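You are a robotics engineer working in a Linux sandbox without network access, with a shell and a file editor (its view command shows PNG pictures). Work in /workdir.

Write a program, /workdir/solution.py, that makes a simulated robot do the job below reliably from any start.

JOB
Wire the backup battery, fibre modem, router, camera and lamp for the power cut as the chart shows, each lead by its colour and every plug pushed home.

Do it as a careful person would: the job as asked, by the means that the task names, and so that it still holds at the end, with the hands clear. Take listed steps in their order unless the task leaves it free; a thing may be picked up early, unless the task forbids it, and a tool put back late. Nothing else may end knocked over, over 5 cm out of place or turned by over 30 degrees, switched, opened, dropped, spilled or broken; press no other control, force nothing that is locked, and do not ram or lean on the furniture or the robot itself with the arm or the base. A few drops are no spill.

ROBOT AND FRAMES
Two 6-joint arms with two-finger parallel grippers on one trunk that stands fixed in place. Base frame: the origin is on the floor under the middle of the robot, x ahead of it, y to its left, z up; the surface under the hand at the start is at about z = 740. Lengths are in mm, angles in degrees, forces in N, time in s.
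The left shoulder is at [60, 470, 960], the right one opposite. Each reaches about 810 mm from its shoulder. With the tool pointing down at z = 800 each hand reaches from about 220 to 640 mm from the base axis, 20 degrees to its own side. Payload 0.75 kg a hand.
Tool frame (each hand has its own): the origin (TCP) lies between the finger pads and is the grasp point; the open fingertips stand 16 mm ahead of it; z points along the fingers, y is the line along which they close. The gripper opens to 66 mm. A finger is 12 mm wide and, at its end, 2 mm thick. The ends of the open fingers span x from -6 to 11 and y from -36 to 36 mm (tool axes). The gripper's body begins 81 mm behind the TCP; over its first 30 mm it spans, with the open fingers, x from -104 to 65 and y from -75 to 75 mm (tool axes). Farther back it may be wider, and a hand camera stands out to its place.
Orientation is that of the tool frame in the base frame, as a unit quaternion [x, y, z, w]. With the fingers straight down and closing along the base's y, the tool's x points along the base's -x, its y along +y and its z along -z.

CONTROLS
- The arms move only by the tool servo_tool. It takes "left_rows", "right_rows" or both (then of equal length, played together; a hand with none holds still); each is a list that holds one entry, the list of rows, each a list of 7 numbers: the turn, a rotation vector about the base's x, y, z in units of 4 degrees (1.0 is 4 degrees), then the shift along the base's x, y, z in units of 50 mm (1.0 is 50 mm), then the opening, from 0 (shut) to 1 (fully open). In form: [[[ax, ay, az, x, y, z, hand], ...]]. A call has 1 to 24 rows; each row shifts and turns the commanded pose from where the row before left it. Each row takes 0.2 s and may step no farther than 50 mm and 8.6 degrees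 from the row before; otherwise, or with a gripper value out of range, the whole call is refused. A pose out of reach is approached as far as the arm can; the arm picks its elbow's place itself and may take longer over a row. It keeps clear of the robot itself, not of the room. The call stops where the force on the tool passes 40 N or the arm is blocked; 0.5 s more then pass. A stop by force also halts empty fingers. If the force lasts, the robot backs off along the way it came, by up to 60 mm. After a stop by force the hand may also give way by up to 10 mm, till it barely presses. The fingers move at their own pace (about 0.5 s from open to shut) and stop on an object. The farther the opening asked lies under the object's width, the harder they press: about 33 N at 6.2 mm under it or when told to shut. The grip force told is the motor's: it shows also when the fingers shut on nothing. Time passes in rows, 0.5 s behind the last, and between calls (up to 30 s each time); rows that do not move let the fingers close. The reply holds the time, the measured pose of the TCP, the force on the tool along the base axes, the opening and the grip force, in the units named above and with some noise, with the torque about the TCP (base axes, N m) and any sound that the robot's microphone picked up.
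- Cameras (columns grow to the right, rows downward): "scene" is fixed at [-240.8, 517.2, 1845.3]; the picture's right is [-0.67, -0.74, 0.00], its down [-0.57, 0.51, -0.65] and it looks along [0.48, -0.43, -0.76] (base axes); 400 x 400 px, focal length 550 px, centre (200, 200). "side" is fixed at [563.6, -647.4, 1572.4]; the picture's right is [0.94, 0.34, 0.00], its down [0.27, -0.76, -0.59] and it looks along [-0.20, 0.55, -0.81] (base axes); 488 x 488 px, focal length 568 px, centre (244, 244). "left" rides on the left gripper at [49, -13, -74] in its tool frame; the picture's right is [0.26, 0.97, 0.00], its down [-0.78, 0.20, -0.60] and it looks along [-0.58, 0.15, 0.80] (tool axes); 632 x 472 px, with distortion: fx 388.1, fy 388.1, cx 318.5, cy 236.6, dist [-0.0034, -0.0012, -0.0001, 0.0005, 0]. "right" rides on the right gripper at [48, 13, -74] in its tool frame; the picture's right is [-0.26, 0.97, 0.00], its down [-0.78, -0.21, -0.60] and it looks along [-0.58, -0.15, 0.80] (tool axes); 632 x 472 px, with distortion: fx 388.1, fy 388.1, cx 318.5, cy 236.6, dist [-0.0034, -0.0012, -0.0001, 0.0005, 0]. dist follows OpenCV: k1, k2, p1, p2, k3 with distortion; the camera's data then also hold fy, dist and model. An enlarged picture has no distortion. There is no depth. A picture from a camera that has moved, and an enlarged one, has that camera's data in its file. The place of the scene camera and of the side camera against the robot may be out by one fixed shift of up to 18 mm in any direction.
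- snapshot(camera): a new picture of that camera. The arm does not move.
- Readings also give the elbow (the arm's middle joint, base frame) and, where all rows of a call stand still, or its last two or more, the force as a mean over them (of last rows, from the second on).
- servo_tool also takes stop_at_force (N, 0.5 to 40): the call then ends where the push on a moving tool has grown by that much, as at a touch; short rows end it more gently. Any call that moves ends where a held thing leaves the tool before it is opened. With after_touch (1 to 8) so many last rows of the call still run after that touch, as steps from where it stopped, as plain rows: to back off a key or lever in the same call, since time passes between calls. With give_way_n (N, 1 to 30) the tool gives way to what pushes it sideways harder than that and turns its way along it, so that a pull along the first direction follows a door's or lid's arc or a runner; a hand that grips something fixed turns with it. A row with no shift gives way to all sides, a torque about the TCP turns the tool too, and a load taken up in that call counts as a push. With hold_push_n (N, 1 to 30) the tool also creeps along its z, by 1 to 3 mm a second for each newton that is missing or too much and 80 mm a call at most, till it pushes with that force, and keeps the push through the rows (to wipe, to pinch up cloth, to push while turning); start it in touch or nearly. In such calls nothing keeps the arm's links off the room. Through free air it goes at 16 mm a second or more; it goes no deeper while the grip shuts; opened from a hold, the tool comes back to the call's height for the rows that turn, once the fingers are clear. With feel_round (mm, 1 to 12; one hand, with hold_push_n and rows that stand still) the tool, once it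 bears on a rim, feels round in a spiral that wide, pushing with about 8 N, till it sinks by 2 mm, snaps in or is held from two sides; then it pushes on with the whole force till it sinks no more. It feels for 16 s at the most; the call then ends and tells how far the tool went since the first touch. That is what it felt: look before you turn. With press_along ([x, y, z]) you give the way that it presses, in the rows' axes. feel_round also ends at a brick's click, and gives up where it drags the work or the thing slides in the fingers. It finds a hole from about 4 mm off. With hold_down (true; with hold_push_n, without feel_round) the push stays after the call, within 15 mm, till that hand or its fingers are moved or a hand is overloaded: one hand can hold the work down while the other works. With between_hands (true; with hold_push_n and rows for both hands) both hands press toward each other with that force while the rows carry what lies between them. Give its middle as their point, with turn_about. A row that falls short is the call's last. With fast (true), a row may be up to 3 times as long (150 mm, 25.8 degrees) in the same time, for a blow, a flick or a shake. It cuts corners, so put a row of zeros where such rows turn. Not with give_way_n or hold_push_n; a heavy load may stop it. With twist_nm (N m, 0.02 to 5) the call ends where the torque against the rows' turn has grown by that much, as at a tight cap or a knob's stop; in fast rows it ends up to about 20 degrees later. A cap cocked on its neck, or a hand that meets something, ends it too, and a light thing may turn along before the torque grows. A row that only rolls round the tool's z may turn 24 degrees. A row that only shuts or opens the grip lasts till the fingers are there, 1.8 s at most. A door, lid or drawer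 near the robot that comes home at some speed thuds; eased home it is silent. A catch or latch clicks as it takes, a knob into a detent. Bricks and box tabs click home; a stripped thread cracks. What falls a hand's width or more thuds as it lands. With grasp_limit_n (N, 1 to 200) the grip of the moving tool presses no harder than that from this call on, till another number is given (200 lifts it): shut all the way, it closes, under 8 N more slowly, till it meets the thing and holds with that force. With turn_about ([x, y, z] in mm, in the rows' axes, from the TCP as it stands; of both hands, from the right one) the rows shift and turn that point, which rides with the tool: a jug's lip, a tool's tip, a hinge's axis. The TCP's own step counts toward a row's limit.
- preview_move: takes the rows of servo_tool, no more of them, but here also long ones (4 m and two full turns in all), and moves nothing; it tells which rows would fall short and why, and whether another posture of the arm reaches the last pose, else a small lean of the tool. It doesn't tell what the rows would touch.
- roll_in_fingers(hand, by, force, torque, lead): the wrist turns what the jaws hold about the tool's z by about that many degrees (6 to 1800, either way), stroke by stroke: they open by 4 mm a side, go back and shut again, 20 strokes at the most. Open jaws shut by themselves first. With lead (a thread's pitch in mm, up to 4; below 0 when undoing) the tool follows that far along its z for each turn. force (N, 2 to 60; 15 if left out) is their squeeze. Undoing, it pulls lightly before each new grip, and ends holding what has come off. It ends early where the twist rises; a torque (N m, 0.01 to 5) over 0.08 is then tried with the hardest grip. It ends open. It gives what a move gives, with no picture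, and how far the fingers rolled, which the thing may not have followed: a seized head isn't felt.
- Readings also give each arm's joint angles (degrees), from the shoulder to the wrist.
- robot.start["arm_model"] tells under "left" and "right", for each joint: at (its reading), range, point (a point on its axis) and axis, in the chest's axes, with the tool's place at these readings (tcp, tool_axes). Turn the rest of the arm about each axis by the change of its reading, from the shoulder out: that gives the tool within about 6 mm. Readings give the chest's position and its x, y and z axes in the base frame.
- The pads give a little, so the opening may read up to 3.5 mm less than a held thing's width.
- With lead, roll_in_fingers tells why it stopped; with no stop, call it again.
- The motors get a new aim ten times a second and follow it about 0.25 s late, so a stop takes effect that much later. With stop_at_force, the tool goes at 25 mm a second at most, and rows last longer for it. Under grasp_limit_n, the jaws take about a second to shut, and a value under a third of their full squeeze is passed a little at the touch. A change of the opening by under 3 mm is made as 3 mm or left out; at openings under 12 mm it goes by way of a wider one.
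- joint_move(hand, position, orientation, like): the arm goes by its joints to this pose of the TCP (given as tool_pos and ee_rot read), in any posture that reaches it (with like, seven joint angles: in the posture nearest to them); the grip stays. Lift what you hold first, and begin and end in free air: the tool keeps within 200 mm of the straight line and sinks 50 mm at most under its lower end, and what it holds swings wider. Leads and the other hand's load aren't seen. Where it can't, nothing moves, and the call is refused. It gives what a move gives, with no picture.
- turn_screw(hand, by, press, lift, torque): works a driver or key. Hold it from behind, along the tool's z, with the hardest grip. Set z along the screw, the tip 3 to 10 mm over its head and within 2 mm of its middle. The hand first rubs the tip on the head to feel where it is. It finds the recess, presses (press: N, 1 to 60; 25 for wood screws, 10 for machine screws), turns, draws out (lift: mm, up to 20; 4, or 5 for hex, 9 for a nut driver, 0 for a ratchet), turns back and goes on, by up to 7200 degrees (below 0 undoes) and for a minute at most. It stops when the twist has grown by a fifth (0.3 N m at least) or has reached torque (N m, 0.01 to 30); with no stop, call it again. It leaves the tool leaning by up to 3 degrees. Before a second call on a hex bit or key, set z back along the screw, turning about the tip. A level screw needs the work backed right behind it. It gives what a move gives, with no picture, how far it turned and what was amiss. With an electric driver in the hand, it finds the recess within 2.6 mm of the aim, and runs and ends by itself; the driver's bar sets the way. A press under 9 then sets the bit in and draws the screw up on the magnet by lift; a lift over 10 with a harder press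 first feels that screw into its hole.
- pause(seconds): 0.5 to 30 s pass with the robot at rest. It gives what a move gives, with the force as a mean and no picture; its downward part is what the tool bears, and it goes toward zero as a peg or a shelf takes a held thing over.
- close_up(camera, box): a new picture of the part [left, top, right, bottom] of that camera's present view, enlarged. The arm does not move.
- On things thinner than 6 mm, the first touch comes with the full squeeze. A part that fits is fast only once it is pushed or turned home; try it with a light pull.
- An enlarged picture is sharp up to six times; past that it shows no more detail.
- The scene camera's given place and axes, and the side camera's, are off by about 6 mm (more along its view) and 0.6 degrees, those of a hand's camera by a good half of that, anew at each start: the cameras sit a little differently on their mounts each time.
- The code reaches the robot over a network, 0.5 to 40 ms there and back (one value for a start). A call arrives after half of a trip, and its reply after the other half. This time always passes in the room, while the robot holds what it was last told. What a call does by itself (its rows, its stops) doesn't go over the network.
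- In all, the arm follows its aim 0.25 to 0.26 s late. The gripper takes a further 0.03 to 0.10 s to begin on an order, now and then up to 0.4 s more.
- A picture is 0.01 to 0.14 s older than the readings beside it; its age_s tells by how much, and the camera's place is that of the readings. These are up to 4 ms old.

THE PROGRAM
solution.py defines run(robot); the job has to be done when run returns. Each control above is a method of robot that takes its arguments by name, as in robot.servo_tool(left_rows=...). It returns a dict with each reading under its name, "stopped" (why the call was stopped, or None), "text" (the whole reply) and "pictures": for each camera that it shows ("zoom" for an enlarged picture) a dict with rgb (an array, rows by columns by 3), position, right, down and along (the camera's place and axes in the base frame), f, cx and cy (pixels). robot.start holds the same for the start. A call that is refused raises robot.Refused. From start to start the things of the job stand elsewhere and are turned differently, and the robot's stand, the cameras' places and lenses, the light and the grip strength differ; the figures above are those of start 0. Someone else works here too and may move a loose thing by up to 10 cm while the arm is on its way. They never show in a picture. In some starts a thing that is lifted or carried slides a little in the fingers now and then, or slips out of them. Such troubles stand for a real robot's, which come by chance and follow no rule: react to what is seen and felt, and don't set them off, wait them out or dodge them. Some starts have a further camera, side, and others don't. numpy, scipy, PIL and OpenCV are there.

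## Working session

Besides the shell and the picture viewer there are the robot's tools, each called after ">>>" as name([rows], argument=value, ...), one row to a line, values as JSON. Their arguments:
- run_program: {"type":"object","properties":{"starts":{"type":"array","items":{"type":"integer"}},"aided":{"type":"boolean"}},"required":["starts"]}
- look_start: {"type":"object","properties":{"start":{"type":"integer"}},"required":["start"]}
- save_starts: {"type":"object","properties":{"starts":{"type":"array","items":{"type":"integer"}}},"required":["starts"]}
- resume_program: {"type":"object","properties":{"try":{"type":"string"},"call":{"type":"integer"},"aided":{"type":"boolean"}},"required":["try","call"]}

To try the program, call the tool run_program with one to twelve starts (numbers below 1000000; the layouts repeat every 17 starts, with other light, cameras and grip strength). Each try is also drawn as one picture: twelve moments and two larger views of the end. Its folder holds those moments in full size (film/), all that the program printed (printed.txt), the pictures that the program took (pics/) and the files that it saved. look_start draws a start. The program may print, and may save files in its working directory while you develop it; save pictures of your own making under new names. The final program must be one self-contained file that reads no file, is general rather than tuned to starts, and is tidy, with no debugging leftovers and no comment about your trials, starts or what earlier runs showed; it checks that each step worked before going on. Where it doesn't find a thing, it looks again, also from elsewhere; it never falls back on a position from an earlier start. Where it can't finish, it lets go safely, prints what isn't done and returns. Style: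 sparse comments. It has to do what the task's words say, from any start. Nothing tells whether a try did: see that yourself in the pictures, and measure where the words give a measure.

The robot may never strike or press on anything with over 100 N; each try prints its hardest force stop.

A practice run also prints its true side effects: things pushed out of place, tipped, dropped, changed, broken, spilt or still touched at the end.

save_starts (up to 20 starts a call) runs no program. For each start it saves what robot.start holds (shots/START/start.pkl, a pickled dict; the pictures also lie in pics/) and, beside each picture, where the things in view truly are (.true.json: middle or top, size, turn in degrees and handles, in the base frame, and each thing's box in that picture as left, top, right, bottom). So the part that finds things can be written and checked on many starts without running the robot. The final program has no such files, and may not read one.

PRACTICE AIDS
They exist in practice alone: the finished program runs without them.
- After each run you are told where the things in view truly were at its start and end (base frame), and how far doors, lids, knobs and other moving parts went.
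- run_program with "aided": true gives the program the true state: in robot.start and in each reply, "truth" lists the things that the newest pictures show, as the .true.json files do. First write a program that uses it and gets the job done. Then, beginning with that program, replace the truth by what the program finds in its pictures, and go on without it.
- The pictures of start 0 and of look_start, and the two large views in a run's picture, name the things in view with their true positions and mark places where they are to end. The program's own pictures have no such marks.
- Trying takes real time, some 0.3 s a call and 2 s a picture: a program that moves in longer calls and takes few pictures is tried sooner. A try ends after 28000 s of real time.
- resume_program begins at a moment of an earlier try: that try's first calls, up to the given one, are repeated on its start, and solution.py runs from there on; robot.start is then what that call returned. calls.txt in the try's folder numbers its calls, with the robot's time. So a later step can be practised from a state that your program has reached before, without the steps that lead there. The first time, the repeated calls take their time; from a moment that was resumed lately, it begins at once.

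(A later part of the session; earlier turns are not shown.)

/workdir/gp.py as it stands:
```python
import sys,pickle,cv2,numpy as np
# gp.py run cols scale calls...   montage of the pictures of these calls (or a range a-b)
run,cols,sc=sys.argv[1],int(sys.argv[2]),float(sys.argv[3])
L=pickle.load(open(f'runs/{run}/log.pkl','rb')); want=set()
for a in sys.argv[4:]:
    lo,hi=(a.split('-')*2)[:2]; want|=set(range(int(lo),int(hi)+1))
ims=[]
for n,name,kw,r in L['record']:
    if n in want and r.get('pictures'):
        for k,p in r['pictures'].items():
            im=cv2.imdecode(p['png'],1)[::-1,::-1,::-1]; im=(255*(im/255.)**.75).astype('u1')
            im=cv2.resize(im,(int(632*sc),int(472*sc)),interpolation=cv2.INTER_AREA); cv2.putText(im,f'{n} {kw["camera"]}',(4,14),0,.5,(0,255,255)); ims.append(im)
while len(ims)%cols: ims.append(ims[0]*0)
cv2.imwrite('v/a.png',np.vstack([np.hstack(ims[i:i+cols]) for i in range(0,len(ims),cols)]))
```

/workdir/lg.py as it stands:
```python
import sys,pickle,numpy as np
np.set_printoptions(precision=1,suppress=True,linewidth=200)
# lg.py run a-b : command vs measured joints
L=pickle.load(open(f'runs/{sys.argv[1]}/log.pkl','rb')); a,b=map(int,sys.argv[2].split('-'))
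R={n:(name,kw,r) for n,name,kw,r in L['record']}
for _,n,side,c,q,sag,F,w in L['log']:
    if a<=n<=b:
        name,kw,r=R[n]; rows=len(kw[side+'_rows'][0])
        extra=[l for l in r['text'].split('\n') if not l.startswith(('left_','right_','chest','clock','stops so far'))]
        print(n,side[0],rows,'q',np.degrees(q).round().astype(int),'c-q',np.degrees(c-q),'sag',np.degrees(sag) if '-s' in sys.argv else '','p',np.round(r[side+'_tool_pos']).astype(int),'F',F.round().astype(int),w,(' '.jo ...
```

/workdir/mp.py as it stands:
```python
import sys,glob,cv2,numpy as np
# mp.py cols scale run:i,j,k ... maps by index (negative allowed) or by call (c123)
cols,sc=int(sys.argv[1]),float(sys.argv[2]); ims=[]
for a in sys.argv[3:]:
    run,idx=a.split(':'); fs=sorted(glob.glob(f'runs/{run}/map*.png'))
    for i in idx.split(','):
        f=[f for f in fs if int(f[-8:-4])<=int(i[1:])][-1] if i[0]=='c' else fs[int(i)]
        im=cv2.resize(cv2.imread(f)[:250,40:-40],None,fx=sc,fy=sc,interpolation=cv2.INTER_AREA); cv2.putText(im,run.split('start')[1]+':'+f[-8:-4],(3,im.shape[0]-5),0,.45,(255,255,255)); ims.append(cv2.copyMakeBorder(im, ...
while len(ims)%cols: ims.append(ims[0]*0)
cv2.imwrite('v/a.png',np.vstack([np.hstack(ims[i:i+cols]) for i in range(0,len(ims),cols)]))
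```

>>> run_program(starts=[39,40,41,42,43,44])

```text
start 39: the program ran to its end; ended at 3871 s after 2400 calls; force stops 2, the hardest at 40 N; side effects: none; picture: runs/029_start39/film.png
truly, at the start (base frame, mm): yellow lead middle [484.0, 171.0, 743.0]; yellow plug middle [472.0, 354.0, 746.0], turned 7.0 degrees; yellow plug middle [472.0, -13.0, 746.0], turned 176.0 degrees; white lead middle [500.0, -178.0, 743.0]; white plug middle [520.0, 23.0, 745.0], turned -9.0 degrees; white plug middle [484.0, -377.0, 744.0], turned 174.0 degrees; black lead middle [463.0, 121.0, 744.0]; black plug middle [433.0, 321.0, 746.0], turned 2.0 degrees; black plug middle [471.0, -79.0, 746.0], turned 170.0 degrees; green lead middle [431.0, -64.0, 743.0]; green plug middle [381.0, 157.0, 745.0], turned 12.0 degrees; green plug middle [471.0, -284.0, 744.0], turned -170.0 degrees; red lead middle [353.0, 31.0, 744.0]; red plug middle [356.0, 278.0, 746.0], turned -3.0 degrees; red plug middle [302.0, -207.0, 746.0], turned 151.0 degrees; blue lead middle [326.0, -53.0, 743.0]
truly, at the end (base frame, mm): yellow lead middle [442.0, 309.0, 762.0]; yellow plug middle [529.0, 260.0, 780.0], turned -88.0 degrees; yellow plug middle [529.0, 398.0, 780.0], turned -89.0 degrees; white lead middle [431.0, -97.0, 759.0]; white plug middle [527.0, -8.0, 780.0], turned -90.0 degrees; white plug middle [527.0, -183.0, 779.0], turned -90.0 degrees; black lead middle [428.0, 125.0, 759.0]; black plug middle [526.0, 38.0, 780.0], turned -91.0 degrees; black plug middle [528.0, 215.0, 780.0], turned -90.0 degrees; green lead middle [422.0, -165.0, 758.0]; green plug middle [527.0, -54.0, 780.0], turned -90.0 degrees; green plug middle [527.0, -278.0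, 780.0], turned -90.0 degrees; red lead middle [415.0, 215.0, 757.0]; red plug middle [527.0, 352.0, 780.0], turned -90.0 degrees; red plug middle [526.0, 84.0, 780.0], turned -90.0 degrees; blue lead middle [390.0, -13.0, 755.0]

start 40: the program ran to its end; ended at 1799 s after 1226 calls; force stops 0; side effects: none; picture: runs/029_start40/film.png
truly, at the start (base frame, mm): yellow lead middle [367.0, -42.0, 744.0]; yellow plug middle [309.0, 133.0, 746.0], turned 10.0 degrees; yellow plug middle [430.0, -215.0, 746.0], turned -165.0 degrees; white lead middle [453.0, -283.0, 743.0]; white plug middle [452.0, -81.0, 745.0], turned 0.0 degrees; white plug middle [451.0, -482.0, 744.0], turned 180.0 degrees; black lead middle [389.0, -87.0, 744.0]; black plug middle [378.0, 115.0, 746.0], turned 10.0 degrees; black plug middle [403.0, -288.0, 746.0], turned -165.0 degrees; green lead middle [360.0, -223.0, 744.0]; green plug middle [466.0, -28.0, 745.0], turned -42.0 degrees; green plug middle [308.0, -439.0, 744.0], turned 171.0 degrees; red lead middle [280.0, 32.0, 743.0]; red plug middle [320.0, 277.0, 746.0], turned -10.0 degrees; red plug middle [238.0, -213.0, 746.0], turned 170.0 degrees; blue lead middle [322.0, -24.0, 743.0]
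truly, at the end (base frame, mm): yellow lead middle [386.0, 177.0, 761.0]; yellow plug middle [479.0, 111.0, 780.0], turned -90.0 degrees; yellow plug middle [479.0, 248.0, 780.0], turned -90.0 degrees; white lead middle [380.0, -247.0, 759.0]; white plug middle [477.0, -158.0, 780.0], turned -90.0 degrees; white plug middle [477.0, -333.0, 779.0], turned -90.0 degrees; black lead middle [380.0, -33.0, 762.0]; black plug middle [478.0, -112.0, 780.0], turned -90.0 degrees; black plug middle [478.0, 65.0, 780.0], turned -91.0 degrees; green lead middle [371.0, -309.0, 761.0]; green plug middle [477.0, -204.0, 780.0], turned -89.0 degrees; green plug middle [477.0, -427.0, 780.0], turned -94.0 degrees; red lead middle [364.0, 69.0, 758.0]; red plug middle [476.0, 202.0, 780.0], turned -90.0 degrees; red plug middle [477.0, -66.0, 779.0], turned -89.0 degrees; blue lead middle [360.0, -130.0, 757.0]

start 41: the program ran to its end; ended at 1555 s after 1013 calls; force stops 0; side effects: none; picture: runs/029_start41/film.png
truly, at the start (base frame, mm): yellow lead middle [419.0, 41.0, 743.0]; yellow plug middle [415.0, 225.0, 746.0], turned 1.0 degrees; yellow plug middle [422.0, -144.0, 746.0], turned -179.0 degrees; white lead middle [334.0, -65.0, 745.0]; white plug middle [383.0, 131.0, 745.0], turned -16.0 degrees; white plug middle [285.0, -258.0, 744.0], turned 167.0 degrees; black lead middle [347.0, 25.0, 745.0]; black plug middle [333.0, 227.0, 746.0], turned 4.0 degrees; black plug middle [361.0, -178.0, 746.0], turned -176.0 degrees; green lead middle [335.0, -205.0, 743.0]; green plug middle [312.0, 16.0, 745.0], turned -6.0 degrees; green plug middle [327.0, -423.0, 744.0], turned 165.0 degrees; red lead middle [377.0, -74.0, 743.0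]; red plug middle [322.0, 167.0, 746.0], turned 8.0 degrees; red plug middle [427.0, -318.0, 746.0], turned -167.0 degrees; blue lead middle [266.0, -74.0, 743.0]
truly, at the end (base frame, mm): yellow lead middle [387.0, 228.0, 761.0]; yellow plug middle [479.0, 298.0, 780.0], turned -90.0 degrees; yellow plug middle [479.0, 161.0, 780.0], turned -89.0 degrees; white lead middle [382.0, -184.0, 761.0]; white plug middle [477.0, -108.0, 780.0], turned -90.0 degrees; white plug middle [477.0, -283.0, 780.0], turned -91.0 degrees; black lead middle [386.0, 38.0, 771.0]; black plug middle [478.0, -62.0, 780.0], turned -91.0 degrees; black plug middle [477.0, 115.0, 780.0], turned -96.0 degrees; green lead middle [372.0, -265.0, 758.0]; green plug middle [477.0, -154.0, 780.0], turned -90.0 degrees; green plug middle [477.0, -378.0, 779.0], turned -91.0 degrees; red lead middle [364.0, 115.0, 757.0]; red plug middle [478.0, -16.0, 780.0], turned -90.0 degrees; red plug middle [478.0, 252.0, 780.0], turned -90.0 degrees; blue lead middle [359.0, -86.0, 759.0]

start 42: the program ran to its end; ended at 1533 s after 1027 calls; force stops 0; side effects: none; picture: runs/029_start42/film.png
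truly, at the start (base frame, mm): yellow lead middle [427.0, 127.0, 743.0]; yellow plug middle [428.0, 312.0, 746.0], turned -1.0 degrees; yellow plug middle [424.0, -58.0, 746.0], turned 179.0 degrees; white lead middle [403.0, -219.0, 744.0]; white plug middle [394.0, -17.0, 745.0], turned 1.0 degrees; white plug middle [415.0, -419.0, 744.0], turned -176.0 degrees; black lead middle [367.0, -3.0, 744.0]; black plug middle [324.0, 195.0, 746.0], turned 6.0 degrees; black plug middle [418.0, -199.0, 746.0], turned -169.0 degrees; green lead middle [295.0, -200.0, 743.0]; green plug middle [317.0, 25.0, 745.0], turned -6.0 degrees; green plug middle [273.0, -424.0, 744.0], turned 174.0 degrees; red lead middle [337.0, -40.0, 743.0]; red plug middle [380.0, 204.0, 746.0], turned -8.0 degrees; red plug middle [304.0, -286.0, 746.0], turned 170.0 degrees; blue lead middle [262.0, 33.0, 743.0]
truly, at the end (base frame, mm): yellow lead middle [387.0, 228.0, 760.0]; yellow plug middle [479.0, 298.0, 780.0], turned -90.0 degrees; yellow plug middle [479.0, 161.0, 780.0], turned -89.0 degrees; white lead middle [380.0, -196.0, 760.0]; white plug middle [477.0, -108.0, 780.0], turned -91.0 degrees; white plug middle [477.0, -283.0, 780.0], turned -90.0 degrees; black lead middle [378.0, 23.0, 761.0]; black plug middle [478.0, -62.0, 780.0], turned -90.0 degrees; black plug middle [478.0, 115.0, 780.0], turned -91.0 degrees; green lead middle [373.0, -265.0, 759.0]; green plug middle [477.0, -154.0, 780.0], turned -90.0 degrees; green plug middle [477.0, -378.0, 780.0], turned -90.0 degrees; red lead middle [367.0, 105.0, 758.0]; red plug middle [478.0, -16.0, 780.0], turned -89.0 degrees; red plug middle [478.0, 252.0, 780.0], turned -90.0 degrees; blue lead middle [359.0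, -82.0, 759.0]

start 43: the program ran to its end; ended at 1639 s after 1073 calls; force stops 0; side effects: none; picture: runs/029_start43/film.png
truly, at the start (base frame, mm): yellow lead middle [480.0, 76.0, 744.0]; yellow plug middle [443.0, 257.0, 746.0], turned 8.0 degrees; yellow plug middle [518.0, -105.0, 746.0], turned -169.0 degrees; white lead middle [424.0, -137.0, 743.0]; white plug middle [422.0, 65.0, 745.0], turned 0.0 degrees; white plug middle [424.0, -336.0, 744.0], turned -180.0 degrees; black lead middle [490.0, 30.0, 743.0]; black plug middle [503.0, 231.0, 746.0], turned 1.0 degrees; black plug middle [468.0, -171.0, 746.0], turned -175.0 degrees; green lead middle [357.0, -31.0, 743.0]; green plug middle [357.0, 195.0, 745.0], turned -2.0 degrees; green plug middle [364.0, -255.0, 744.0], turned -179.0 degrees; red lead middle [356.0, 118.0, 743.0]; red plug middle [299.0, 359.0, 746.0], turned 11.0 degrees; red plug middle [406.0, -125.0, 746.0], turned -174.0 degrees; blue lead middle [309.0, -120.0, 743.0]
truly, at the end (base frame, mm): yellow lead middle [436.0, 274.0, 761.0]; yellow plug middle [529.0, 348.0, 780.0], turned -90.0 degrees; yellow plug middle [529.0, 211.0, 780.0], turned -90.0 degrees; white lead middle [430.0, -144.0, 760.0]; white plug middle [527.0, -58.0, 780.0], turned -90.0 degrees; white plug middle [527.0, -233.0, 780.0], turned -91.0 degrees; black lead middle [429.0, 73.0, 760.0]; black plug middle [528.0, -12.0, 780.0], turned -90.0 degrees; black plug middle [528.0, 165.0, 780.0], turned -90.0 degrees; green lead middle [421.0, -215.0, 759.0]; green plug middle [526.0, -104.0, 780.0], turned -90.0 degrees; green plug middle [526.0, -328.0, 780.0], turned -91.0 degrees; red lead middle [415.0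, 168.0, 757.0]; red plug middle [528.0, 34.0, 780.0], turned -90.0 degrees; red plug middle [527.0, 302.0, 780.0], turned -90.0 degrees; blue lead middle [409.0, -32.0, 759.0]

start 44: the program ran to its end; ended at 1542 s after 1026 calls; force stops 0; side effects: none; picture: runs/029_start44/film.png
truly, at the start (base frame, mm): yellow lead middle [472.0, 30.0, 743.0]; yellow plug middle [459.0, 215.0, 746.0], turned 4.0 degrees; yellow plug middle [482.0, -154.0, 746.0], turned -176.0 degrees; white lead middle [501.0, -273.0, 743.0]; white plug middle [507.0, -71.0, 745.0], turned -2.0 degrees; white plug middle [493.0, -473.0, 744.0], turned 178.0 degrees; black lead middle [426.0, -143.0, 743.0]; black plug middle [429.0, 61.0, 746.0], turned -2.0 degrees; black plug middle [420.0, -346.0, 746.0], turned 179.0 degrees; green lead middle [401.0, -245.0, 743.0]; green plug middle [390.0, -19.0, 745.0], turned 0.0 degrees; green plug middle [423.0, -469.0, 744.0], turned -172.0 degrees; red lead middle [366.0, -53.0, 743.0]; red plug middle [403.0, 193.0, 746.0], turned -9.0 degrees; red plug middle [326.0, -298.0, 746.0], turned 171.0 degrees; blue lead middle [330.0, -96.0, 743.0]
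truly, at the end (base frame, mm): yellow lead middle [437.0, 129.0, 761.0]; yellow plug middle [529.0, 198.0, 780.0], turned -90.0 degrees; yellow plug middle [529.0, 61.0, 780.0], turned -90.0 degrees; white lead middle [441.0, -271.0, 760.0]; white plug middle [527.0, -208.0, 780.0], turned -90.0 degrees; white plug middle [527.0, -383.0, 780.0], turned -91.0 degrees; black lead middle [428.0, -78.0, 762.0]; black plug middle [528.0, -162.0, 780.0], turned -90.0 degrees; black plug middle [527.0, 15.0, 780.0], turned -89.0 degrees; green lead middle [422.0, -365.0, 759.0]; green plug middle [527.0, -254.0, 780.0], turned -90.0 degrees; green plug middle [526.0, -478.0, 780.0], turned -91.0 degrees; red lead middle [414.0, 15.0, 757.0]; red plug middle [528.0, -116.0, 780.0], turned -91.0 degrees; red plug middle [528.0, 152.0, 779.0], turned -89.0 degrees; blue lead middle [409.0, -185.0, 759.0]
```

```bash
cd /workdir; python3 sm.py 029 | cut -c1-170 | head -90
```

```text
Traceback (most recent call last):
  File "/workdir/sm.py", line 29, in <module>
    w=t.split(); s=float(w[5]); fit=(w[1],max(s,fit[1])) if fit and fit[0]==w[1] else (w[1],s); continue
                   ~~~~~^^^^^^
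ValueError: could not convert string to float: 'on'
```

```bash
cd /workdir && sed -i "s/w=t.split(); s=float(w\[5\])/w=t.replace(' on edge','E').split(); s=float(w[5])/" sm.py && python3 sm.py 029 | cut -c1-170 | head -90
```

```text
== 029_start39 w~wwy~yyyyb~bbg~g~ggrrB~B'B~B~B~B~B~B'B'BB'B'B'B^B'B'B'B'B'B~B'B'B'B'B'B~B~B'B'B'B'B~B~BB' t4482 calls 2401 gaps -1.0..1.5
   198 BAC whi c12 r 12,40,0;6 i100 p97 g15.7 h87 s1.1 s0.7 F12 x0.2 pull-4 h91 s0.5* F16 x8.4
   333 ROU yel c2 l 12,25,0;6 i80 p76 g12.9 h96 !! 349 the yellow plug has slipped
   441 ROU yel c6 l 16,20,0;6 i83 p78 g12.9 h96 s0.3 F38 x10.4 held-up pull-22 h98 !! 494 the yellow plug has slipped
    RESYNC sh0.0 sh0.0 sh0.0 None:ROUTERWANNone
   1047 BAC red c27 l 16,25,0;6 i85 p84 g10.5 h90 s0.5* F26 x9.4 held-up RESYNC
   1116 ROU blu c29 l 18,10,0;6 LAY i78 p42 g10.8 FELT network on edge
   1157 ROU blu c40 l 42,-10,0,0,0,6 RELAY i70 p78 g1.8 DRAWN
   1197 ROU blu c59 l 42,10,0,0,0,3 LAY i69 !! 1199 the blue plug is not where it was
   1217 ROU blu c79 l 42,30,0,0,0,3 LAY i64 !! 1219 the blue plug is not where it was
   1237 ROU blu c100 l 42,10,0,0,0,3 LAY i64 !! 1239 the blue plug is not where it was
   1259 CAM blu c146 r 18,10,15;6 LAY i71 !! 1261 the blue plug is not where it was
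   1303 ROU blu c119 l 42,30,0,0,0,3 LAY i64 p25 g1.4 DRAWN
   1350 CAM blu c14 r 12,-10,0;6 RELAY i90 p90 g10.8
   1389 CAM blu c15 r 12,10,0;6 RELAY i83 p88 g10.8
   1487 CAM blu c23 r 5,10,0;6 RELAY i85 p83 g10.8
   1525 CAM blu c11 r 12,10,0;6 RELAY i86 p85 g10.8
   1563 CAM blu c26 r 5,30,0;6 RELAY i90 p61 g10.8
   1597 ROU blu c61 l 12,25,0;6 UNPLUG i61 p61 g12.9 heard: pop pull-22 sh0.0 sh0.0 sh0.0 None:ROUTERLANNone
   1655 ROU blu c17 l 12,30,0;6 RELAY i81 p82 g10.8
   1692 ROU blu c18 l 12,30,0;6 RELAY i80 p82 g10.8
   1729 ROU blu c17 l 12,30,0;6 RELAY i81 p82 g10.8
   1766 CAM blu c14 l 5,30,0;6 RELAY i87 p50 g10.8
   1804 CAM blu c9 l 12,30,0;6 RELAY i82 p85 g10.8
   1842 CAM blu c38 l 12,30,0;6 LAY i86 p38 g10.8 FELT network on edge
   1880 CAM blu c10 l 12,30,0;6 RELAY i86 p84 g10.8
   1918 CAM blu c9 l 12,30,0;6 RELAY i79 p84 g10.8
   1956 CAM blu c11 l 12,30,0;6 RELAY i82 p88 g10.8
   1994 CAM blu c10 l 12,30,0;6 RELAY i87 p86 g10.8
   2032 CAM blu c13 r 12,-10,0;6 RELAY i87 p83 g10.8
   2071 CAM blu c45 r 12,30,0;6 LAY i71 !! 2073 the blue plug is not where it was
   2091 ROU blu c63 l 18,30,0;6 LAY i82 p47 g10.8 FELT network on edge
   2128 ROU blu c20 l 12,30,0;6 RELAY i81 p83 g10.8
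   2165 ROU blu c23 l 12,30,0;6 RELAY i81 p78 g10.8
   2202 ROU blu c19 l 12,30,0;6 RELAY i78 p83 g10.8
   2239 ROU blu c23 l 12,30,0;6 RELAY i80 !! 2241 the blue plug is not where it was
   2259 CAM blu c63 r 5,30,0;6 LAY i64 !! 2261 the blue plug is not where it was
   2325 ROU blu c4 l 16,25,0;6 i80 p57 g12.9 h81 s0.6* F26 x13.8 held-up RESYNC
   2389 CAM blu c26 r 30,-10,0,0.3,0,6 RELAY i90 p89 g10.5 !! 2399 the fingers did not shut on the sides of the blue plug
   Traceback (most recent call last):
   File "solution.py", line 1792, in run
   File "solution.py", line 1668, in run
   File "solution.py", line 1637, in wire
   File "solution.py", line 1460, in free_hand
   File "solution.py", line 1439, in let_go
   File "solution.py", line 286, in move
   File "solution.py", line 297, in follow
   File "solution.py", line 276, in send
   File "solution.py", line 1695, in call
   if self.calls > CALL_CAP: raise RuntimeError('call cap')
   RuntimeError: call cap
== 029_start40 w~wwy~yyyb~bbg~gggB~BBrr t2072 calls 1226 gaps -0.9..1.1
   191 CAM whi c6 r 12,20,0;6 i84 p83 g11.7 h100 s0.1 F12 x-0.4 pull-4 h100 s0.6 F12 x-0.5 pull-4 h100 s0.4 F12 x-0.7 pull-4 h91 s0.5* F16 x4.8
   420 ROU yel c15 l 16,25,0;3 i70 p79 g12.9 h98 s0.4 F20 x8.9 held-up pull-16 h100 !! 467 the yellow plug has slipped
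    RESYNC sh0.0 sh0.0 sh0.0 None:ROUTERWANNone
   829 LAM gre c15 r 12,35,0;6 i87 p80 g12.1 !! 845 the right arm was held up: out of reach
    RESYNC
   983 ROU blu c2 l 12,25,0;6 i81 p82 g12.9 h89 s0.4* F20 x11.1 held-up RESYNC
== 029_start41 yyr~rrw~wwg~ggb~bbBB t1778 calls 1013 gaps -1.4..1.1
   526 BAC gre c42 r 30,10,0,0.3,0,6 LAY i81 p75 g5.7 DRAWN
   702 BAC bla c130 r 12,30,0;6 LAY i50 p50 g10.7 DRAWN !! 730 the right arm was held up: stopped in row 2 (right hand): 
    RESYNC
== 029_start42 yywwb~bbr~rrg~g~ggBB'B t1709 calls 1027 gaps -0.9..1.0
   922 CAM blu c14 r 12,10,-15;6 RELAY i83 p81 g12.9
== 029_start43 yyb~bbw~wwr~rrg~g~ggBB t1808 calls 1073 gaps -0.9..1.3
   144 ROU yel c15 l 12,20,0;3 i91 p98 g13.0 h99 s0.6 F12 x1.2 pull-4 h99 s0.4* F14 x11.7
   277 BAC bla c7 r 12,35,0;6 i65 p64 g10.7 h100 s0.6* F20 x6.9 held-up RESYNC
== 029_start44 ww'wyyb~bbbggr~r~rrBB t1658 calls 1026 gaps -1.3..1.0
   145 BAC whi c16 r 12,10,-15;6 RELAY i85 p76 g16.6
   481 ROU bla c24 r 12,45,0;6 i64 !! 485 the right arm was held up: out of reach
    RESYNC
   507 ROU bla c25 r 16,35,0;6 i59 p46 g10.6 h100 s0.8* F18 x7.6 held-up RESYNC
   688 FIB red c20 r 12,10,-15;6 LAY i87 p92 g0.0 !! 698 the fingers did not shut on the sides of the red plug
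```

```bash
cd /workdir && python3 mp.py 2 0.7 029_start39:c90,c980,c1116,c1157,c1197,c1303,c1350,c1389,c1430,c1487,c1655,c1692 && cp v/a.png v/c.png; python3 gp.py 029_start39 5 0.4 1114-1119 1348-1352 1387-1391 1485-1489 1523-1527 1653-1657 1690-1694
```

```text
(no output)
```

View /workdir/v/c.png

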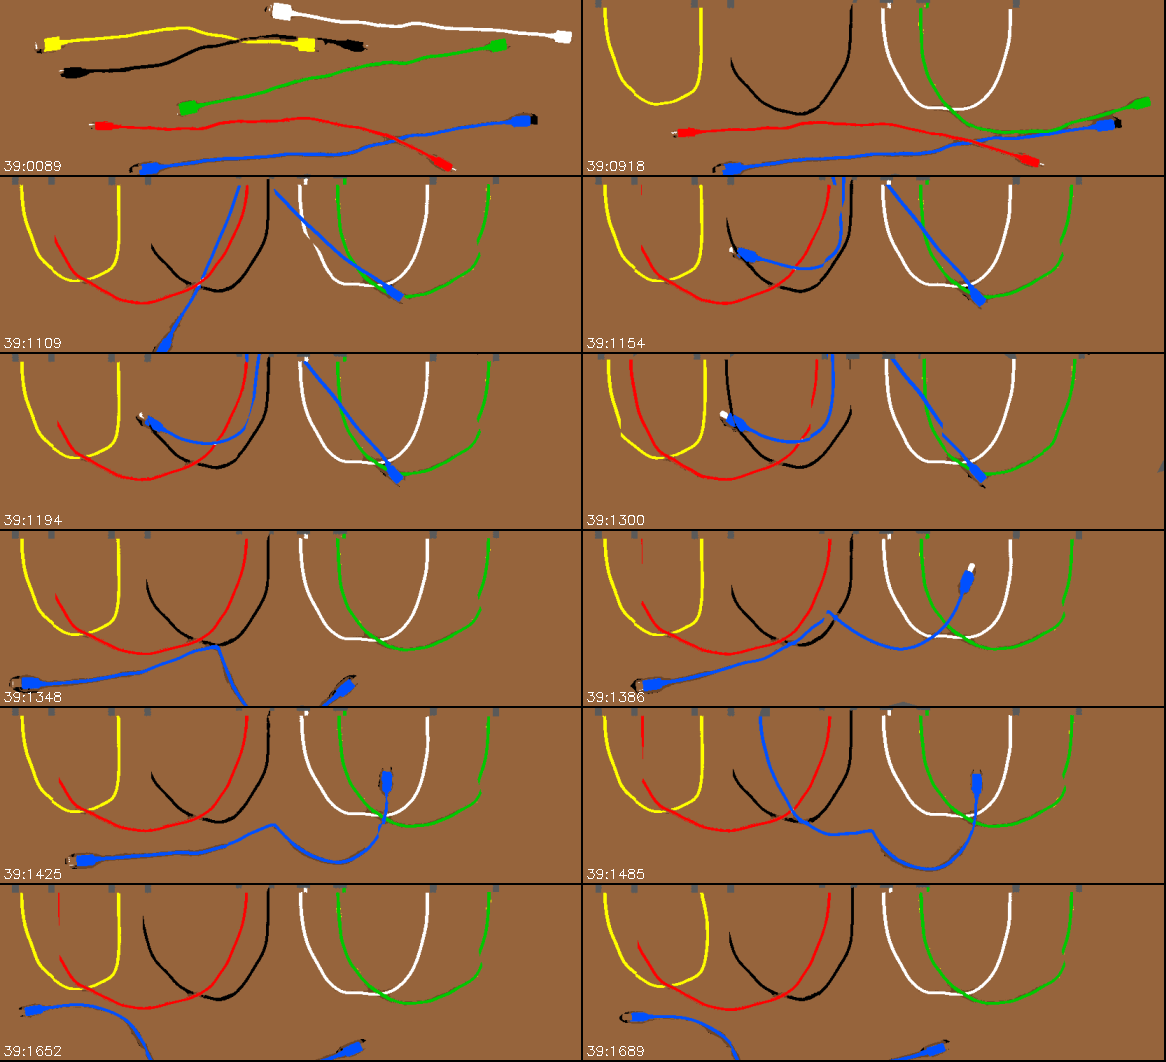

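View /workdir/v/a.png

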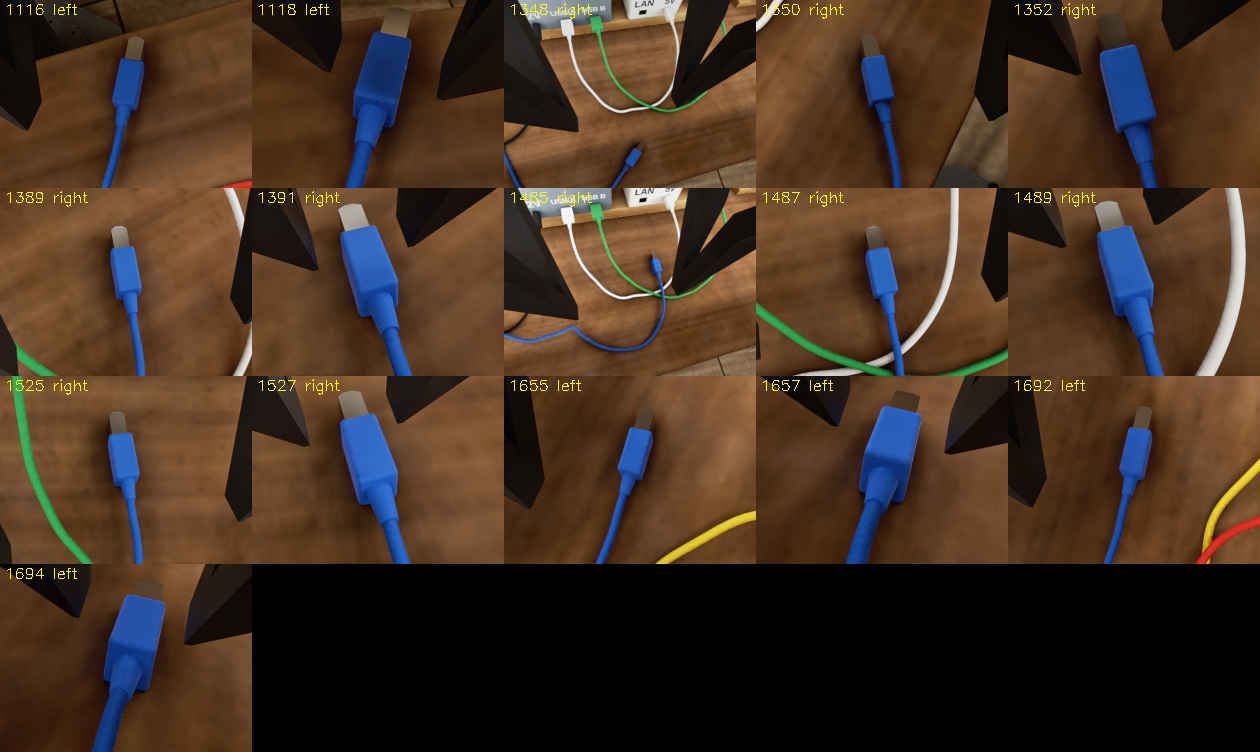

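```bash
cd /workdir && python3 mp.py 2 0.7 029_start39:c985,c1047 && cp v/a.png v/c.png; python3 gp.py 029_start39 4 0.5 1045-1095; python3 -c "
import cv2,numpy as np
a,c=cv2.imread('v/a.png'),cv2.imread('v/c.png'); w=max(a.shape[1],c.shape[1]); f=lambda i:np.pad(i,((0,0),(0,w-i.shape[1]),(0,0))); cv2.imwrite('v/a.png',np.vstack([f(c),f(a)]))"; grep -A32 "^PLAN 1047" runs/029_start39/dbg.txt | cut -c1-160 | grep -v "push [0-9] "
```

```text
PLAN 1047 Socket(device='BACKUP', label='9V', y=69, kind='barrel', colour='red') 27 left (16, 25, 0, 0.7, 0, 6) None
   fit 1049 v2 red barrel 0.84 [ 0.21 -0.06 -0.51  0.3  -3.39  0.09]
   at grasp [-0.35  0.26 -1.5 ] [ 0.01 -0.12  0.21]
   grip 10.5 [12]
   plug at [-233.01 -116.35    7.96] in hand [-10.57   0.    20.9 ]
   fit 1063 v1 red barrel 0.90 [ 1.68 -0.58  0.38 -0.07  1.73 -0.38]
   fit 1063 v1 red barrel 0.88 [ 1.04  0.1  -0.65  0.03 -0.88 -0.29]
   fit 1063 v1 red barrel 0.86 [-1.21 -0.19  0.7  -0.1   0.55  0.03]
   fit 1063 v1 red barrel 0.54 [-0.8   0.04 -0.29  0.07  7.27  0.95]
   fit 1063 v1 red barrel 0.54 [-0.77 -0.12 -0.66  0.08 -8.03 -0.56]
   held 0.9 [ 1.68 -0.66  0.02] [-0.07  1.73 -0.38]
   socket None 10.5
CHECKPOINT 1063
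   settled 0.47575763934586984 [-1.77 -0.45  0.16] [ 0.16 -0.37  0.04]
   push 1.5 [ 2.63 -0.4  -0.8 ] [0.12 0.54 0.1 ] [-12.2   8.7   3.1] 10.5
   push 12 [ 6.13 -0.99 -1.57] [ 0.13  0.34 -0.2 ] [-18.6   2.9   1.1] 10.5
   push 14 [ 6.58 -1.07 -1.75] [ 0.09  0.31 -0.24] [-21.3   1.8   2.1] 10.5
   push 16 [ 7.06 -1.26 -1.62] [ 0.25  0.27 -0.54] [-27.    6.9   3.1] 10.5
   push 18 [ 7.57 -1.3  -1.77] [ 0.43  0.33 -0.49] [-28.2   4.2   0.6] 10.5
   push 20 [ 7.6  -1.4  -1.79] [ 0.46  0.34 -0.47] [-33.1   8.6  -0.3] 10.5
   push 22 [ 7.78 -1.62 -1.77] [ 0.38  0.32 -0.48] [-32.6   9.4   1.1] 10.5
   push 24 [ 8.91 -1.52 -1.96] [ 0.44  0.14 -0.69] [-25.9   3.8   0.3] 10.5
   push 26 [ 9.38 -1.52 -2.02] [ 0.54  0.1  -0.81] [-35.2  11.6  -0.8] 10.5
  NOTE 1088 1706.1 stopped in row 3 (left hand): the arm was blocked; the commanded pose is now the measured one ['heard: snap', 'stopped in row 3 (left hand): 
the left arm was held up: stopped in row 3 (left hand): the arm was blocked; the commanded pose is now the measured one
   resync [-0.18 -0.37 -0.61  0.11  0.29 -0.13] [-0.   -0.45 -0.71 -0.13  0.1   0.01] [ 0.    1.05 -0.19  0.13 -0.1  -0.01]
   fit 1094 v1 red barrel 1.00 [-0.19  0.25  0.24 -0.03 -0.7  -1.37]
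   gap 0.1965148303358809 BACKUP 9V -1
```

View /workdir/v/a.png

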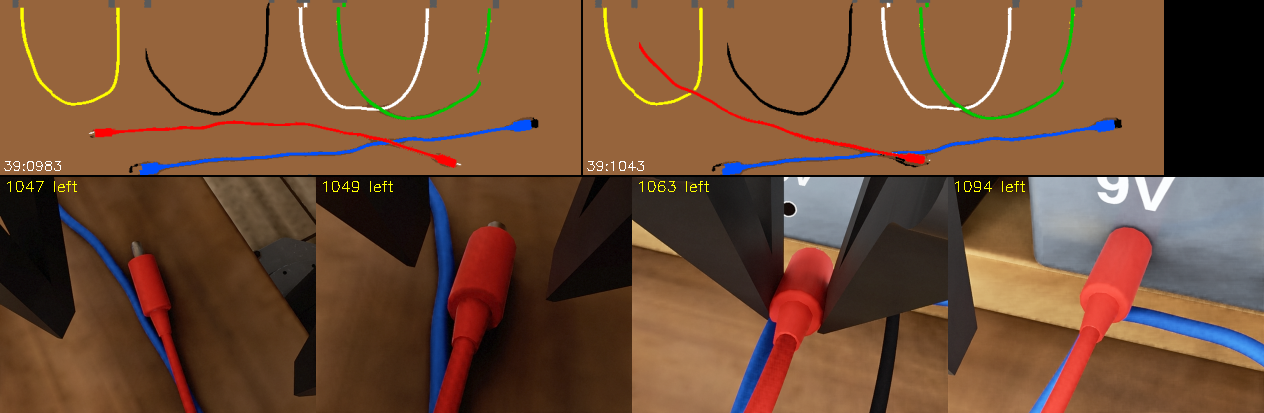

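```bash
cd /workdir && f(){ awk -v a="PLAN $2 " -v b="TROUBLE $3 " 'index($0,a)==1{p=1} p{print} index($0,b)==1{exit}' runs/029_start$1/dbg.txt | cut -c1-$4 | grep -v "push [0-9] \|push 1.5\|CHECK"; }; f 39 333 349 150; f 40 420 467 150 | grep -v "   fit"; f 40 829 845 250 | tail -3; f 44 481 485 250; python3 lg.py 029_start40 841-845 10; python3 lg.py 029_start44 480-485 10
```

```text
PLAN 333 Socket(device='ROUTER', label='WAN', y=46, kind='network', colour='yellow') 2 left (12, 25, 0, 0.7, 0, 6) None
   fit 335 v2 yellow network 0.76 [ 0.23  0.1  -0.66 -0.02  0.12 -0.1 ]
   at grasp [-0.05 -0.31 -0.9 ] [-0.13 -0.02  0.33]
   grip 12.9 [14, np.int64(12)]
   plug at [-160.14  -51.57    6.44] in hand [-6.84  0.   18.48]
   fit 349 v1 yellow network 0.56 [ 0.9  -0.48  0.55 -0.3  -1.66  0.86]
   fit 349 v1 yellow network 0.60 [ 1.71 -0.25 -0.86  0.49  1.29 -0.17]
   fit 349 v1 yellow network 0.50 [-2.3  -0.16 -0.29  1.06 -0.06  0.1 ]
   fit 349 v1 yellow network 0.53 [ 0.82  0.01  0.62  0.23  8.   -0.42]
   fit 349 v1 yellow network 0.96 [ -1.11  -0.3   -0.56   0.31 -12.23  -0.71]
   held 0.96 [-0.52 -0.77  2.72] [  0.12 -13.89   0.19]
TROUBLE 349 the yellow plug has slipped
PLAN 420 Socket(device='ROUTER', label='WAN', y=46, kind='network', colour='yellow') 15 left (16, 25, 0, 0.7, 0, 3) None
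   at grasp [-1.01  0.26 -3.55] [-0.64 -0.53  0.16]
   grip 12.9 [14, np.int64(12)]
   plug at [-133.82   22.32   11.82] in hand [-11.22  -0.    23.34]
   held 0.98 [-4.22 -0.41  2.14] [-0.84 -9.6  -0.76]
   socket [-0.   -0.48 -0.17] 12.9
   settled 0.368275163315477 [-1.09  0.37 -0.  ] [ 0.03  0.25 -0.17]
   push 12 [8.24 0.56 0.17] [ 0.47 -0.   -0.12] [-21.8   6.    3.8] 12.9
   push 14 [8.34 0.65 0.18] [ 0.58  0.02 -0.21] [-25.2   7.    4.7] 12.9
   push 16 [8.52 0.85 0.09] [ 0.61  0.04 -0.23] [-28.    8.9   4.9] 12.9
   push 18 [8.71 1.   0.09] [0.49 0.05 0.01] [-26.4   5.5   4. ] 12.9
   push 20 [ 8.87  1.39 -0.25] [ 0.61  0.13 -0.06] [-34.3  10.1   3.9] 12.9
  NOTE 458 696.3 stopped in row 2 (left hand): the arm was blocked; the commanded pose is now the measured one ['stopped in row 2 (left hand): the arm
the left arm was held up: stopped in row 2 (left hand): the arm was blocked; the commanded pose is now the measured one
   push -4 [ 8.94 -0.46  0.31] [ 0.09 -0.12 -0.18] [ 9.2 -6.6  1.3] 12.9
   push -7 [ 8.87 -0.74  0.3 ] [-0.13 -0.16  0.02] [13.6 -6.8  1.2] 12.9
   push -10 [ 8.65 -0.84  0.41] [-0.15 -0.13  0.02] [10.3  1.6 -0.5] 12.9
   push -13 [ 8.57 -0.95  0.38] [-0.15 -0.13  0.02] [17.1 -2.5 -0.3] 12.9
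   push -16 [-38.8  -37.29  -5.39] [-0.24  2.45 -3.96] [ 0.5 -1.4  2.1] 12.9
   held 1.0 [-0.04 -0.04  2.2 ] [-0.33 -8.57  0.23]
TROUBLE 467 the yellow plug has slipped
   plug at [-134.52 -412.02    4.5 ] in hand [-6.27 -0.   22.28]
  NOTE 845 1265.9 None ["right hand out of reach, approached as far as the arm can: row 9 (row 9: the arm can't take that pose from this posture; short by 8.0 mm and 1.0 degrees)"]
TROUBLE 845 the right arm was held up: out of reach
PLAN 481 Socket(device='ROUTER', label='12V', y=0, kind='barrel', colour='black') 24 right (12, 45, 0, 0.7, 0, 6) None
   fit 484 v2 black barrel 0.60 [ 0.25 -0.18  0.4   0.49 -3.54  0.48]
  NOTE 485 763.4 None ['right hand out of reach, approached as far as the arm can: row 17 (row 17: joint 6 at its end (1 is at the shoulder); short by 4.0 mm and 2.0 degrees)']
TROUBLE 485 the right arm was held up: out of reach
841 r 7 q [ 25   8 147 -65  37 139] c-q [-0.3  0.6 -1.3  0.1 -0.2 -0.3] sag  p [ 332 -467  813] F [ 0 -1 -5] 12.1 right join
842 r 11 q [ 25 -15 141 -45  51 104] c-q [-0.7  0.4 -1.1  0.3 -0.1 -0.6] sag  p [ 343 -459  926] F [ 0  0 -6] 12.1 right join
843 r 5 q [ 22 -17 143 -45  37  83] c-q [-0.2  0.7 -0.5  0.   0.2 -0. ] sag  p [ 364 -440  926] F [ 6  3 -2] 12.1 right join
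844 r 8 q [ 17 -15 141 -29  23  47] c-q [-0.1  1.3 -1.1 -1.8 -0.2  1.8] sag  p [ 386 -411  925] F [-6  1 -1] 12.1 right join
845 r 15 q [ 16  -1 145  11   1   5] c-q [ -0.9  13.1   2.6  21.8 -19.1 -23.5] sag  p [ 389 -374  852] F [1 0 3] 12.1 right hand
480 r 21 q [43 54 55 17 71 91] c-q [ 0.1  1.  -2.3  1.4  0.8 -0. ] sag  p [435 -42 798] F [ -9 -10   2] 66.0 right join
482 r 24 q [  51   36  106 -101   11  119] c-q [ 0.1 -0.5 -1.3  6.7  0.7 -6.3] sag  p [421 -75 780] F [ 5  6 -6] 24.2 right join
483 r 6 q [  51   36  109 -136   13  146] c-q [ 0.2 -0.4 -1.2  7.2  0.1 -6.7] sag  p [420 -77 779] F [ 3  5 -5] 24.2 right join
485 r 24 q [  52   36  109 -161    3  172] c-q [  -0.2    1.9   -0.2  196.7  -20.7 -198.1] sag  p [379 -63 760] F [2 0 3] 24.2 right hand
```

```bash
cd /workdir && python3 mp.py 2 0.7 029_start41:0,c300,c526,c580,c702,c760,c820,c1000; f(){ awk -v a="PLAN $2 " -v b="TROUBLE $3 " 'index($0,a)==1{p=1} p{print} index($0,b)==1{exit}' runs/029_start$1/dbg.txt | cut -c1-$4 | grep -v "push [0-9] \|push 1.5\|CHECK"; }; f 41 702 730 200;  python3 lg.py 029_start41 726-733 10
```

```text
PLAN 702 Socket(device='BACKUP', label='12V', y=23, kind='barrel', colour='black') 130 right (12, 30, 0, 0.7, 0, 6) [-130.71  130.41    6.  ] [-120. -280.    6.] LAY
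   fit 704 v2 black barrel 0.50 [-0.5   0.24  1.3  -0.26 -2.39  0.41]
   at grasp [ 0.47  0.52 -2.4 ] [ 0.37 -0.25  1.15]
   grip 10.7 [12]
   plug at [-134.19 -127.74    7.66] in hand [-8.3  -0.   21.01]
   DRAWN
   dangle [-164. -128.  170.] -43 20 (0, 0, 0, 0)
   dangle [-164. -128.  294.] -4 45 (0, 0, 0, 0)
   dangle [-164. -128.  434.] 27 60 (0, 0, 0, 0)
   dangle [-120. -280.  435.] 90 70 (0, 0, 0, 0)
   dangle [-121. -257.  378.] 90 70 (0, 0, 0, 0)
   dangle [-124. -146.  336.] 90 55 (0, 0, 0, 0)
   dangle [-126.  -42.  259.] 90 40 (0, 0, 0, 0)
   dangle [-128.   35.  160.] 90 22 (0, 0, 0, 0)
  NOTE 730 1192.5 stopped in row 2 (right hand): the held thing left the tool; the commanded pose is now the measured one ['stopped in row 2 (right hand): the held thing left the tool; the commanded p
TROUBLE 730 the right arm was held up: stopped in row 2 (right hand): the held thing left the tool; the commanded pose is now the measured one
726 r 13 q [ 57  42  79  27  32 -41] c-q [ 1.4  0.3 -0.1 -3.2 -2.1  4.1] sag  p [349  60 823] F [-5 -8  2] 10.3 right join
727 r 4 q [ 57  47  76  24  29 -39] c-q [ 1.3  0.6 -0.5 -3.5 -1.9  4.3] sag  p [354  61 782] F [-4 -8  4] 10.3 right join
728 r 2 q [ 57  49  75  24  29 -39] c-q [ 1.2  0.6 -0.4 -3.5 -1.9  4.3] sag  p [355  66 774] F [-4 -8  5] 10.3 right join
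729 r 2 q [ 58  50  74  24  29 -39] c-q [ 1.1  0.7 -0.6 -3.5 -1.8  4.3] sag  p [356  69 770] F [-4 -8  6] 10.1 right join
730 r 2 q [ 58  51  73  24  29 -39] c-q [ 1.1  0.8 -0.5 -3.2 -1.7  4.1] sag  p [358  70 767] F [1 1 0] 0.0 right join
731 r 3 q [ 58  51  73  25  29 -39] c-q [ 0.3  0.  -0.1 -1.7 -0.9  1.5] sag  p [357  71 767] F [0 1 0] 14.1 right join
732 r 4 q [ 57  44  80  26  29 -40] c-q [ 0.1 -0.8  0.  -1.3 -0.8  1.1] sag  p [352  50 795] F [ 6 10 -6] 14.1 right join
733 r 22 q [55 46 47 15 96 59] c-q [-0.5 -0.4  2.   0.9 -1.7 -0.5] sag  p [321 -13 914] F [ -9 -12  -1] 65.7 right join
```

View /workdir/v/a.png

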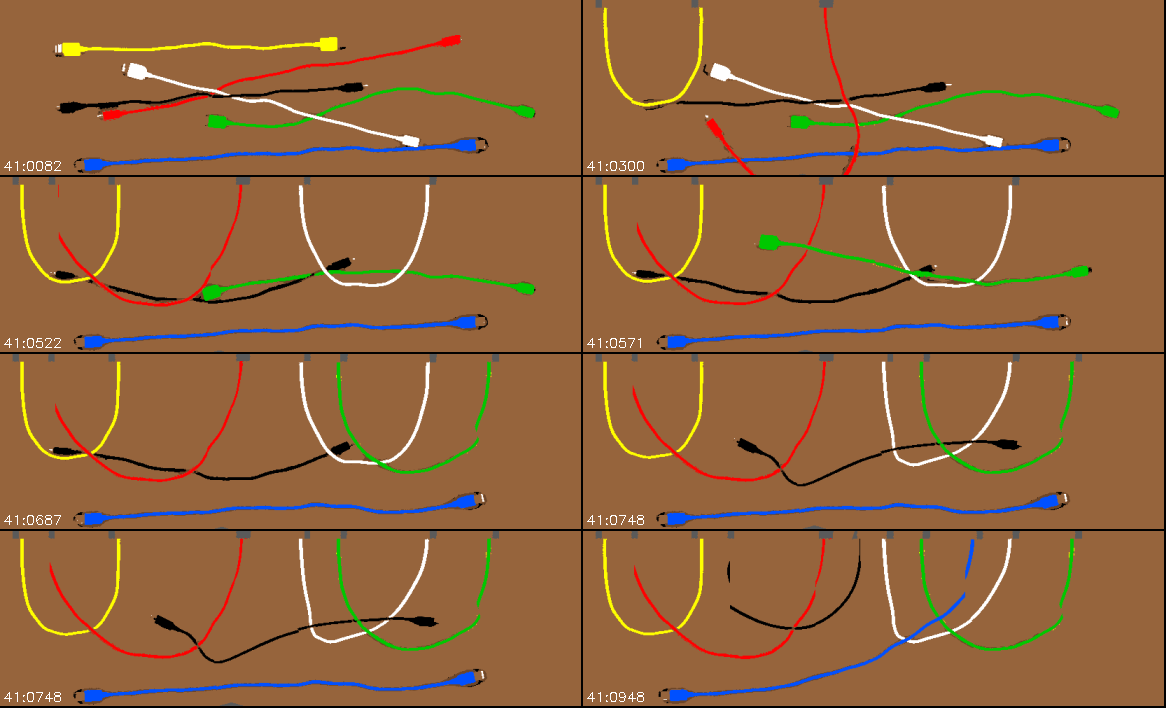

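```bash
cd /workdir && cat off.py; grep -n "ON_EDGE\|ways_to_lie\|PADS_GIVE\|\.release\|held_width" src/*.py | cut -c1-190
```

```text
from lib import *
import lib
class FR:
    def __init__(s,st): s.start=st
def load(run,cal=True):
    """job and all views of a run by call number"""
    L=pickle.load(open(f'runs/{run}/log.pkl','rb')); job=Job(FR(L['start']))
    if cal:
        C=pickle.load(open(f'runs/{run}/cal.pkl','rb')); job.board.set_state(C['state'])
        for a,e in zip(job.arms,C['errors']): a.set_errors(e)
    V={}
    import glob
    files=sorted(f for f in glob.glob(f'runs/{run}/pics/*.png') if not os.path.basename(f).startswith('000'))
    for n,name,kw,r in L['record']:
        if 'left_tool_pos' in r:
            for a in job.arms: a.read(r)
        if name in('snapshot','close_up') and kw['camera'] in('left','right'):
            a=job.arms[kw['camera']=='right']; key='zoom' if name=='close_up' else a.side
            p=dict(r['pictures'][key]); p['rgb']=cv2.imdecode(p['png'],1) if 'png' in p else cv2.imread(files.pop(0))[...,::-1]
            V[n]=View(a,p); V[n].call=n; V[n].width=a.width; V[n].truth=r.get('truth')
    return job,V,L
src/a_base.py:50:ON_EDGE = ' on edge'
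src/a_base.py:51:KINDS.update({name + ON_EDGE: kind._replace(body=np.take(kind.body, [0, 2, 1]), tip=np.take(kind.tip, [0, 2, 1]))
src/a_base.py:64:def ways_to_lie(kind):
src/a_base.py:65:    flat = kind.removesuffix(ON_EDGE)
src/a_base.py:66:    return [name for name in (flat, flat + ON_EDGE) if name in KINDS]
src/f_plan.py:20:def held_width(kind, hold):
src/f_plan.py:26:    return held_width(kind, hold) + 2 * hold.play
src/f_plan.py:31:    height, width = KINDS[kind].body[2], held_width(kind, hold)
src/f_plan.py:139:        half, own = held_width(plug.kind, hold) / 2, COLOURS.index(plug.colour)
src/f_plan.py:227:            if plan.plug.kind.endswith(ON_EDGE):
src/g_job.py:9:PADS_GIVE = 1.2
src/g_job.py:136:        kinds = dict.fromkeys(kind for socket in free for kind in ways_to_lie(socket.kind))
src/g_job.py:170:        widths = [held_width(kind, plan.hold) for kind in ways_to_lie(plug.kind)]
src/g_job.py:190:        felt = min([plug.kind] + ways_to_lie(plug.kind), key=lambda kind: abs(held_width(kind, hold) - PADS_GIVE - arm.width))
src/g_job.py:196:        elif plan.spot is None and arm.width > held_width(felt, hold):
src/g_job.py:253:        arm, tool = plan.arm, grasp_pose(plan.plug._replace(pose=plan.spot), plan.release)
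```

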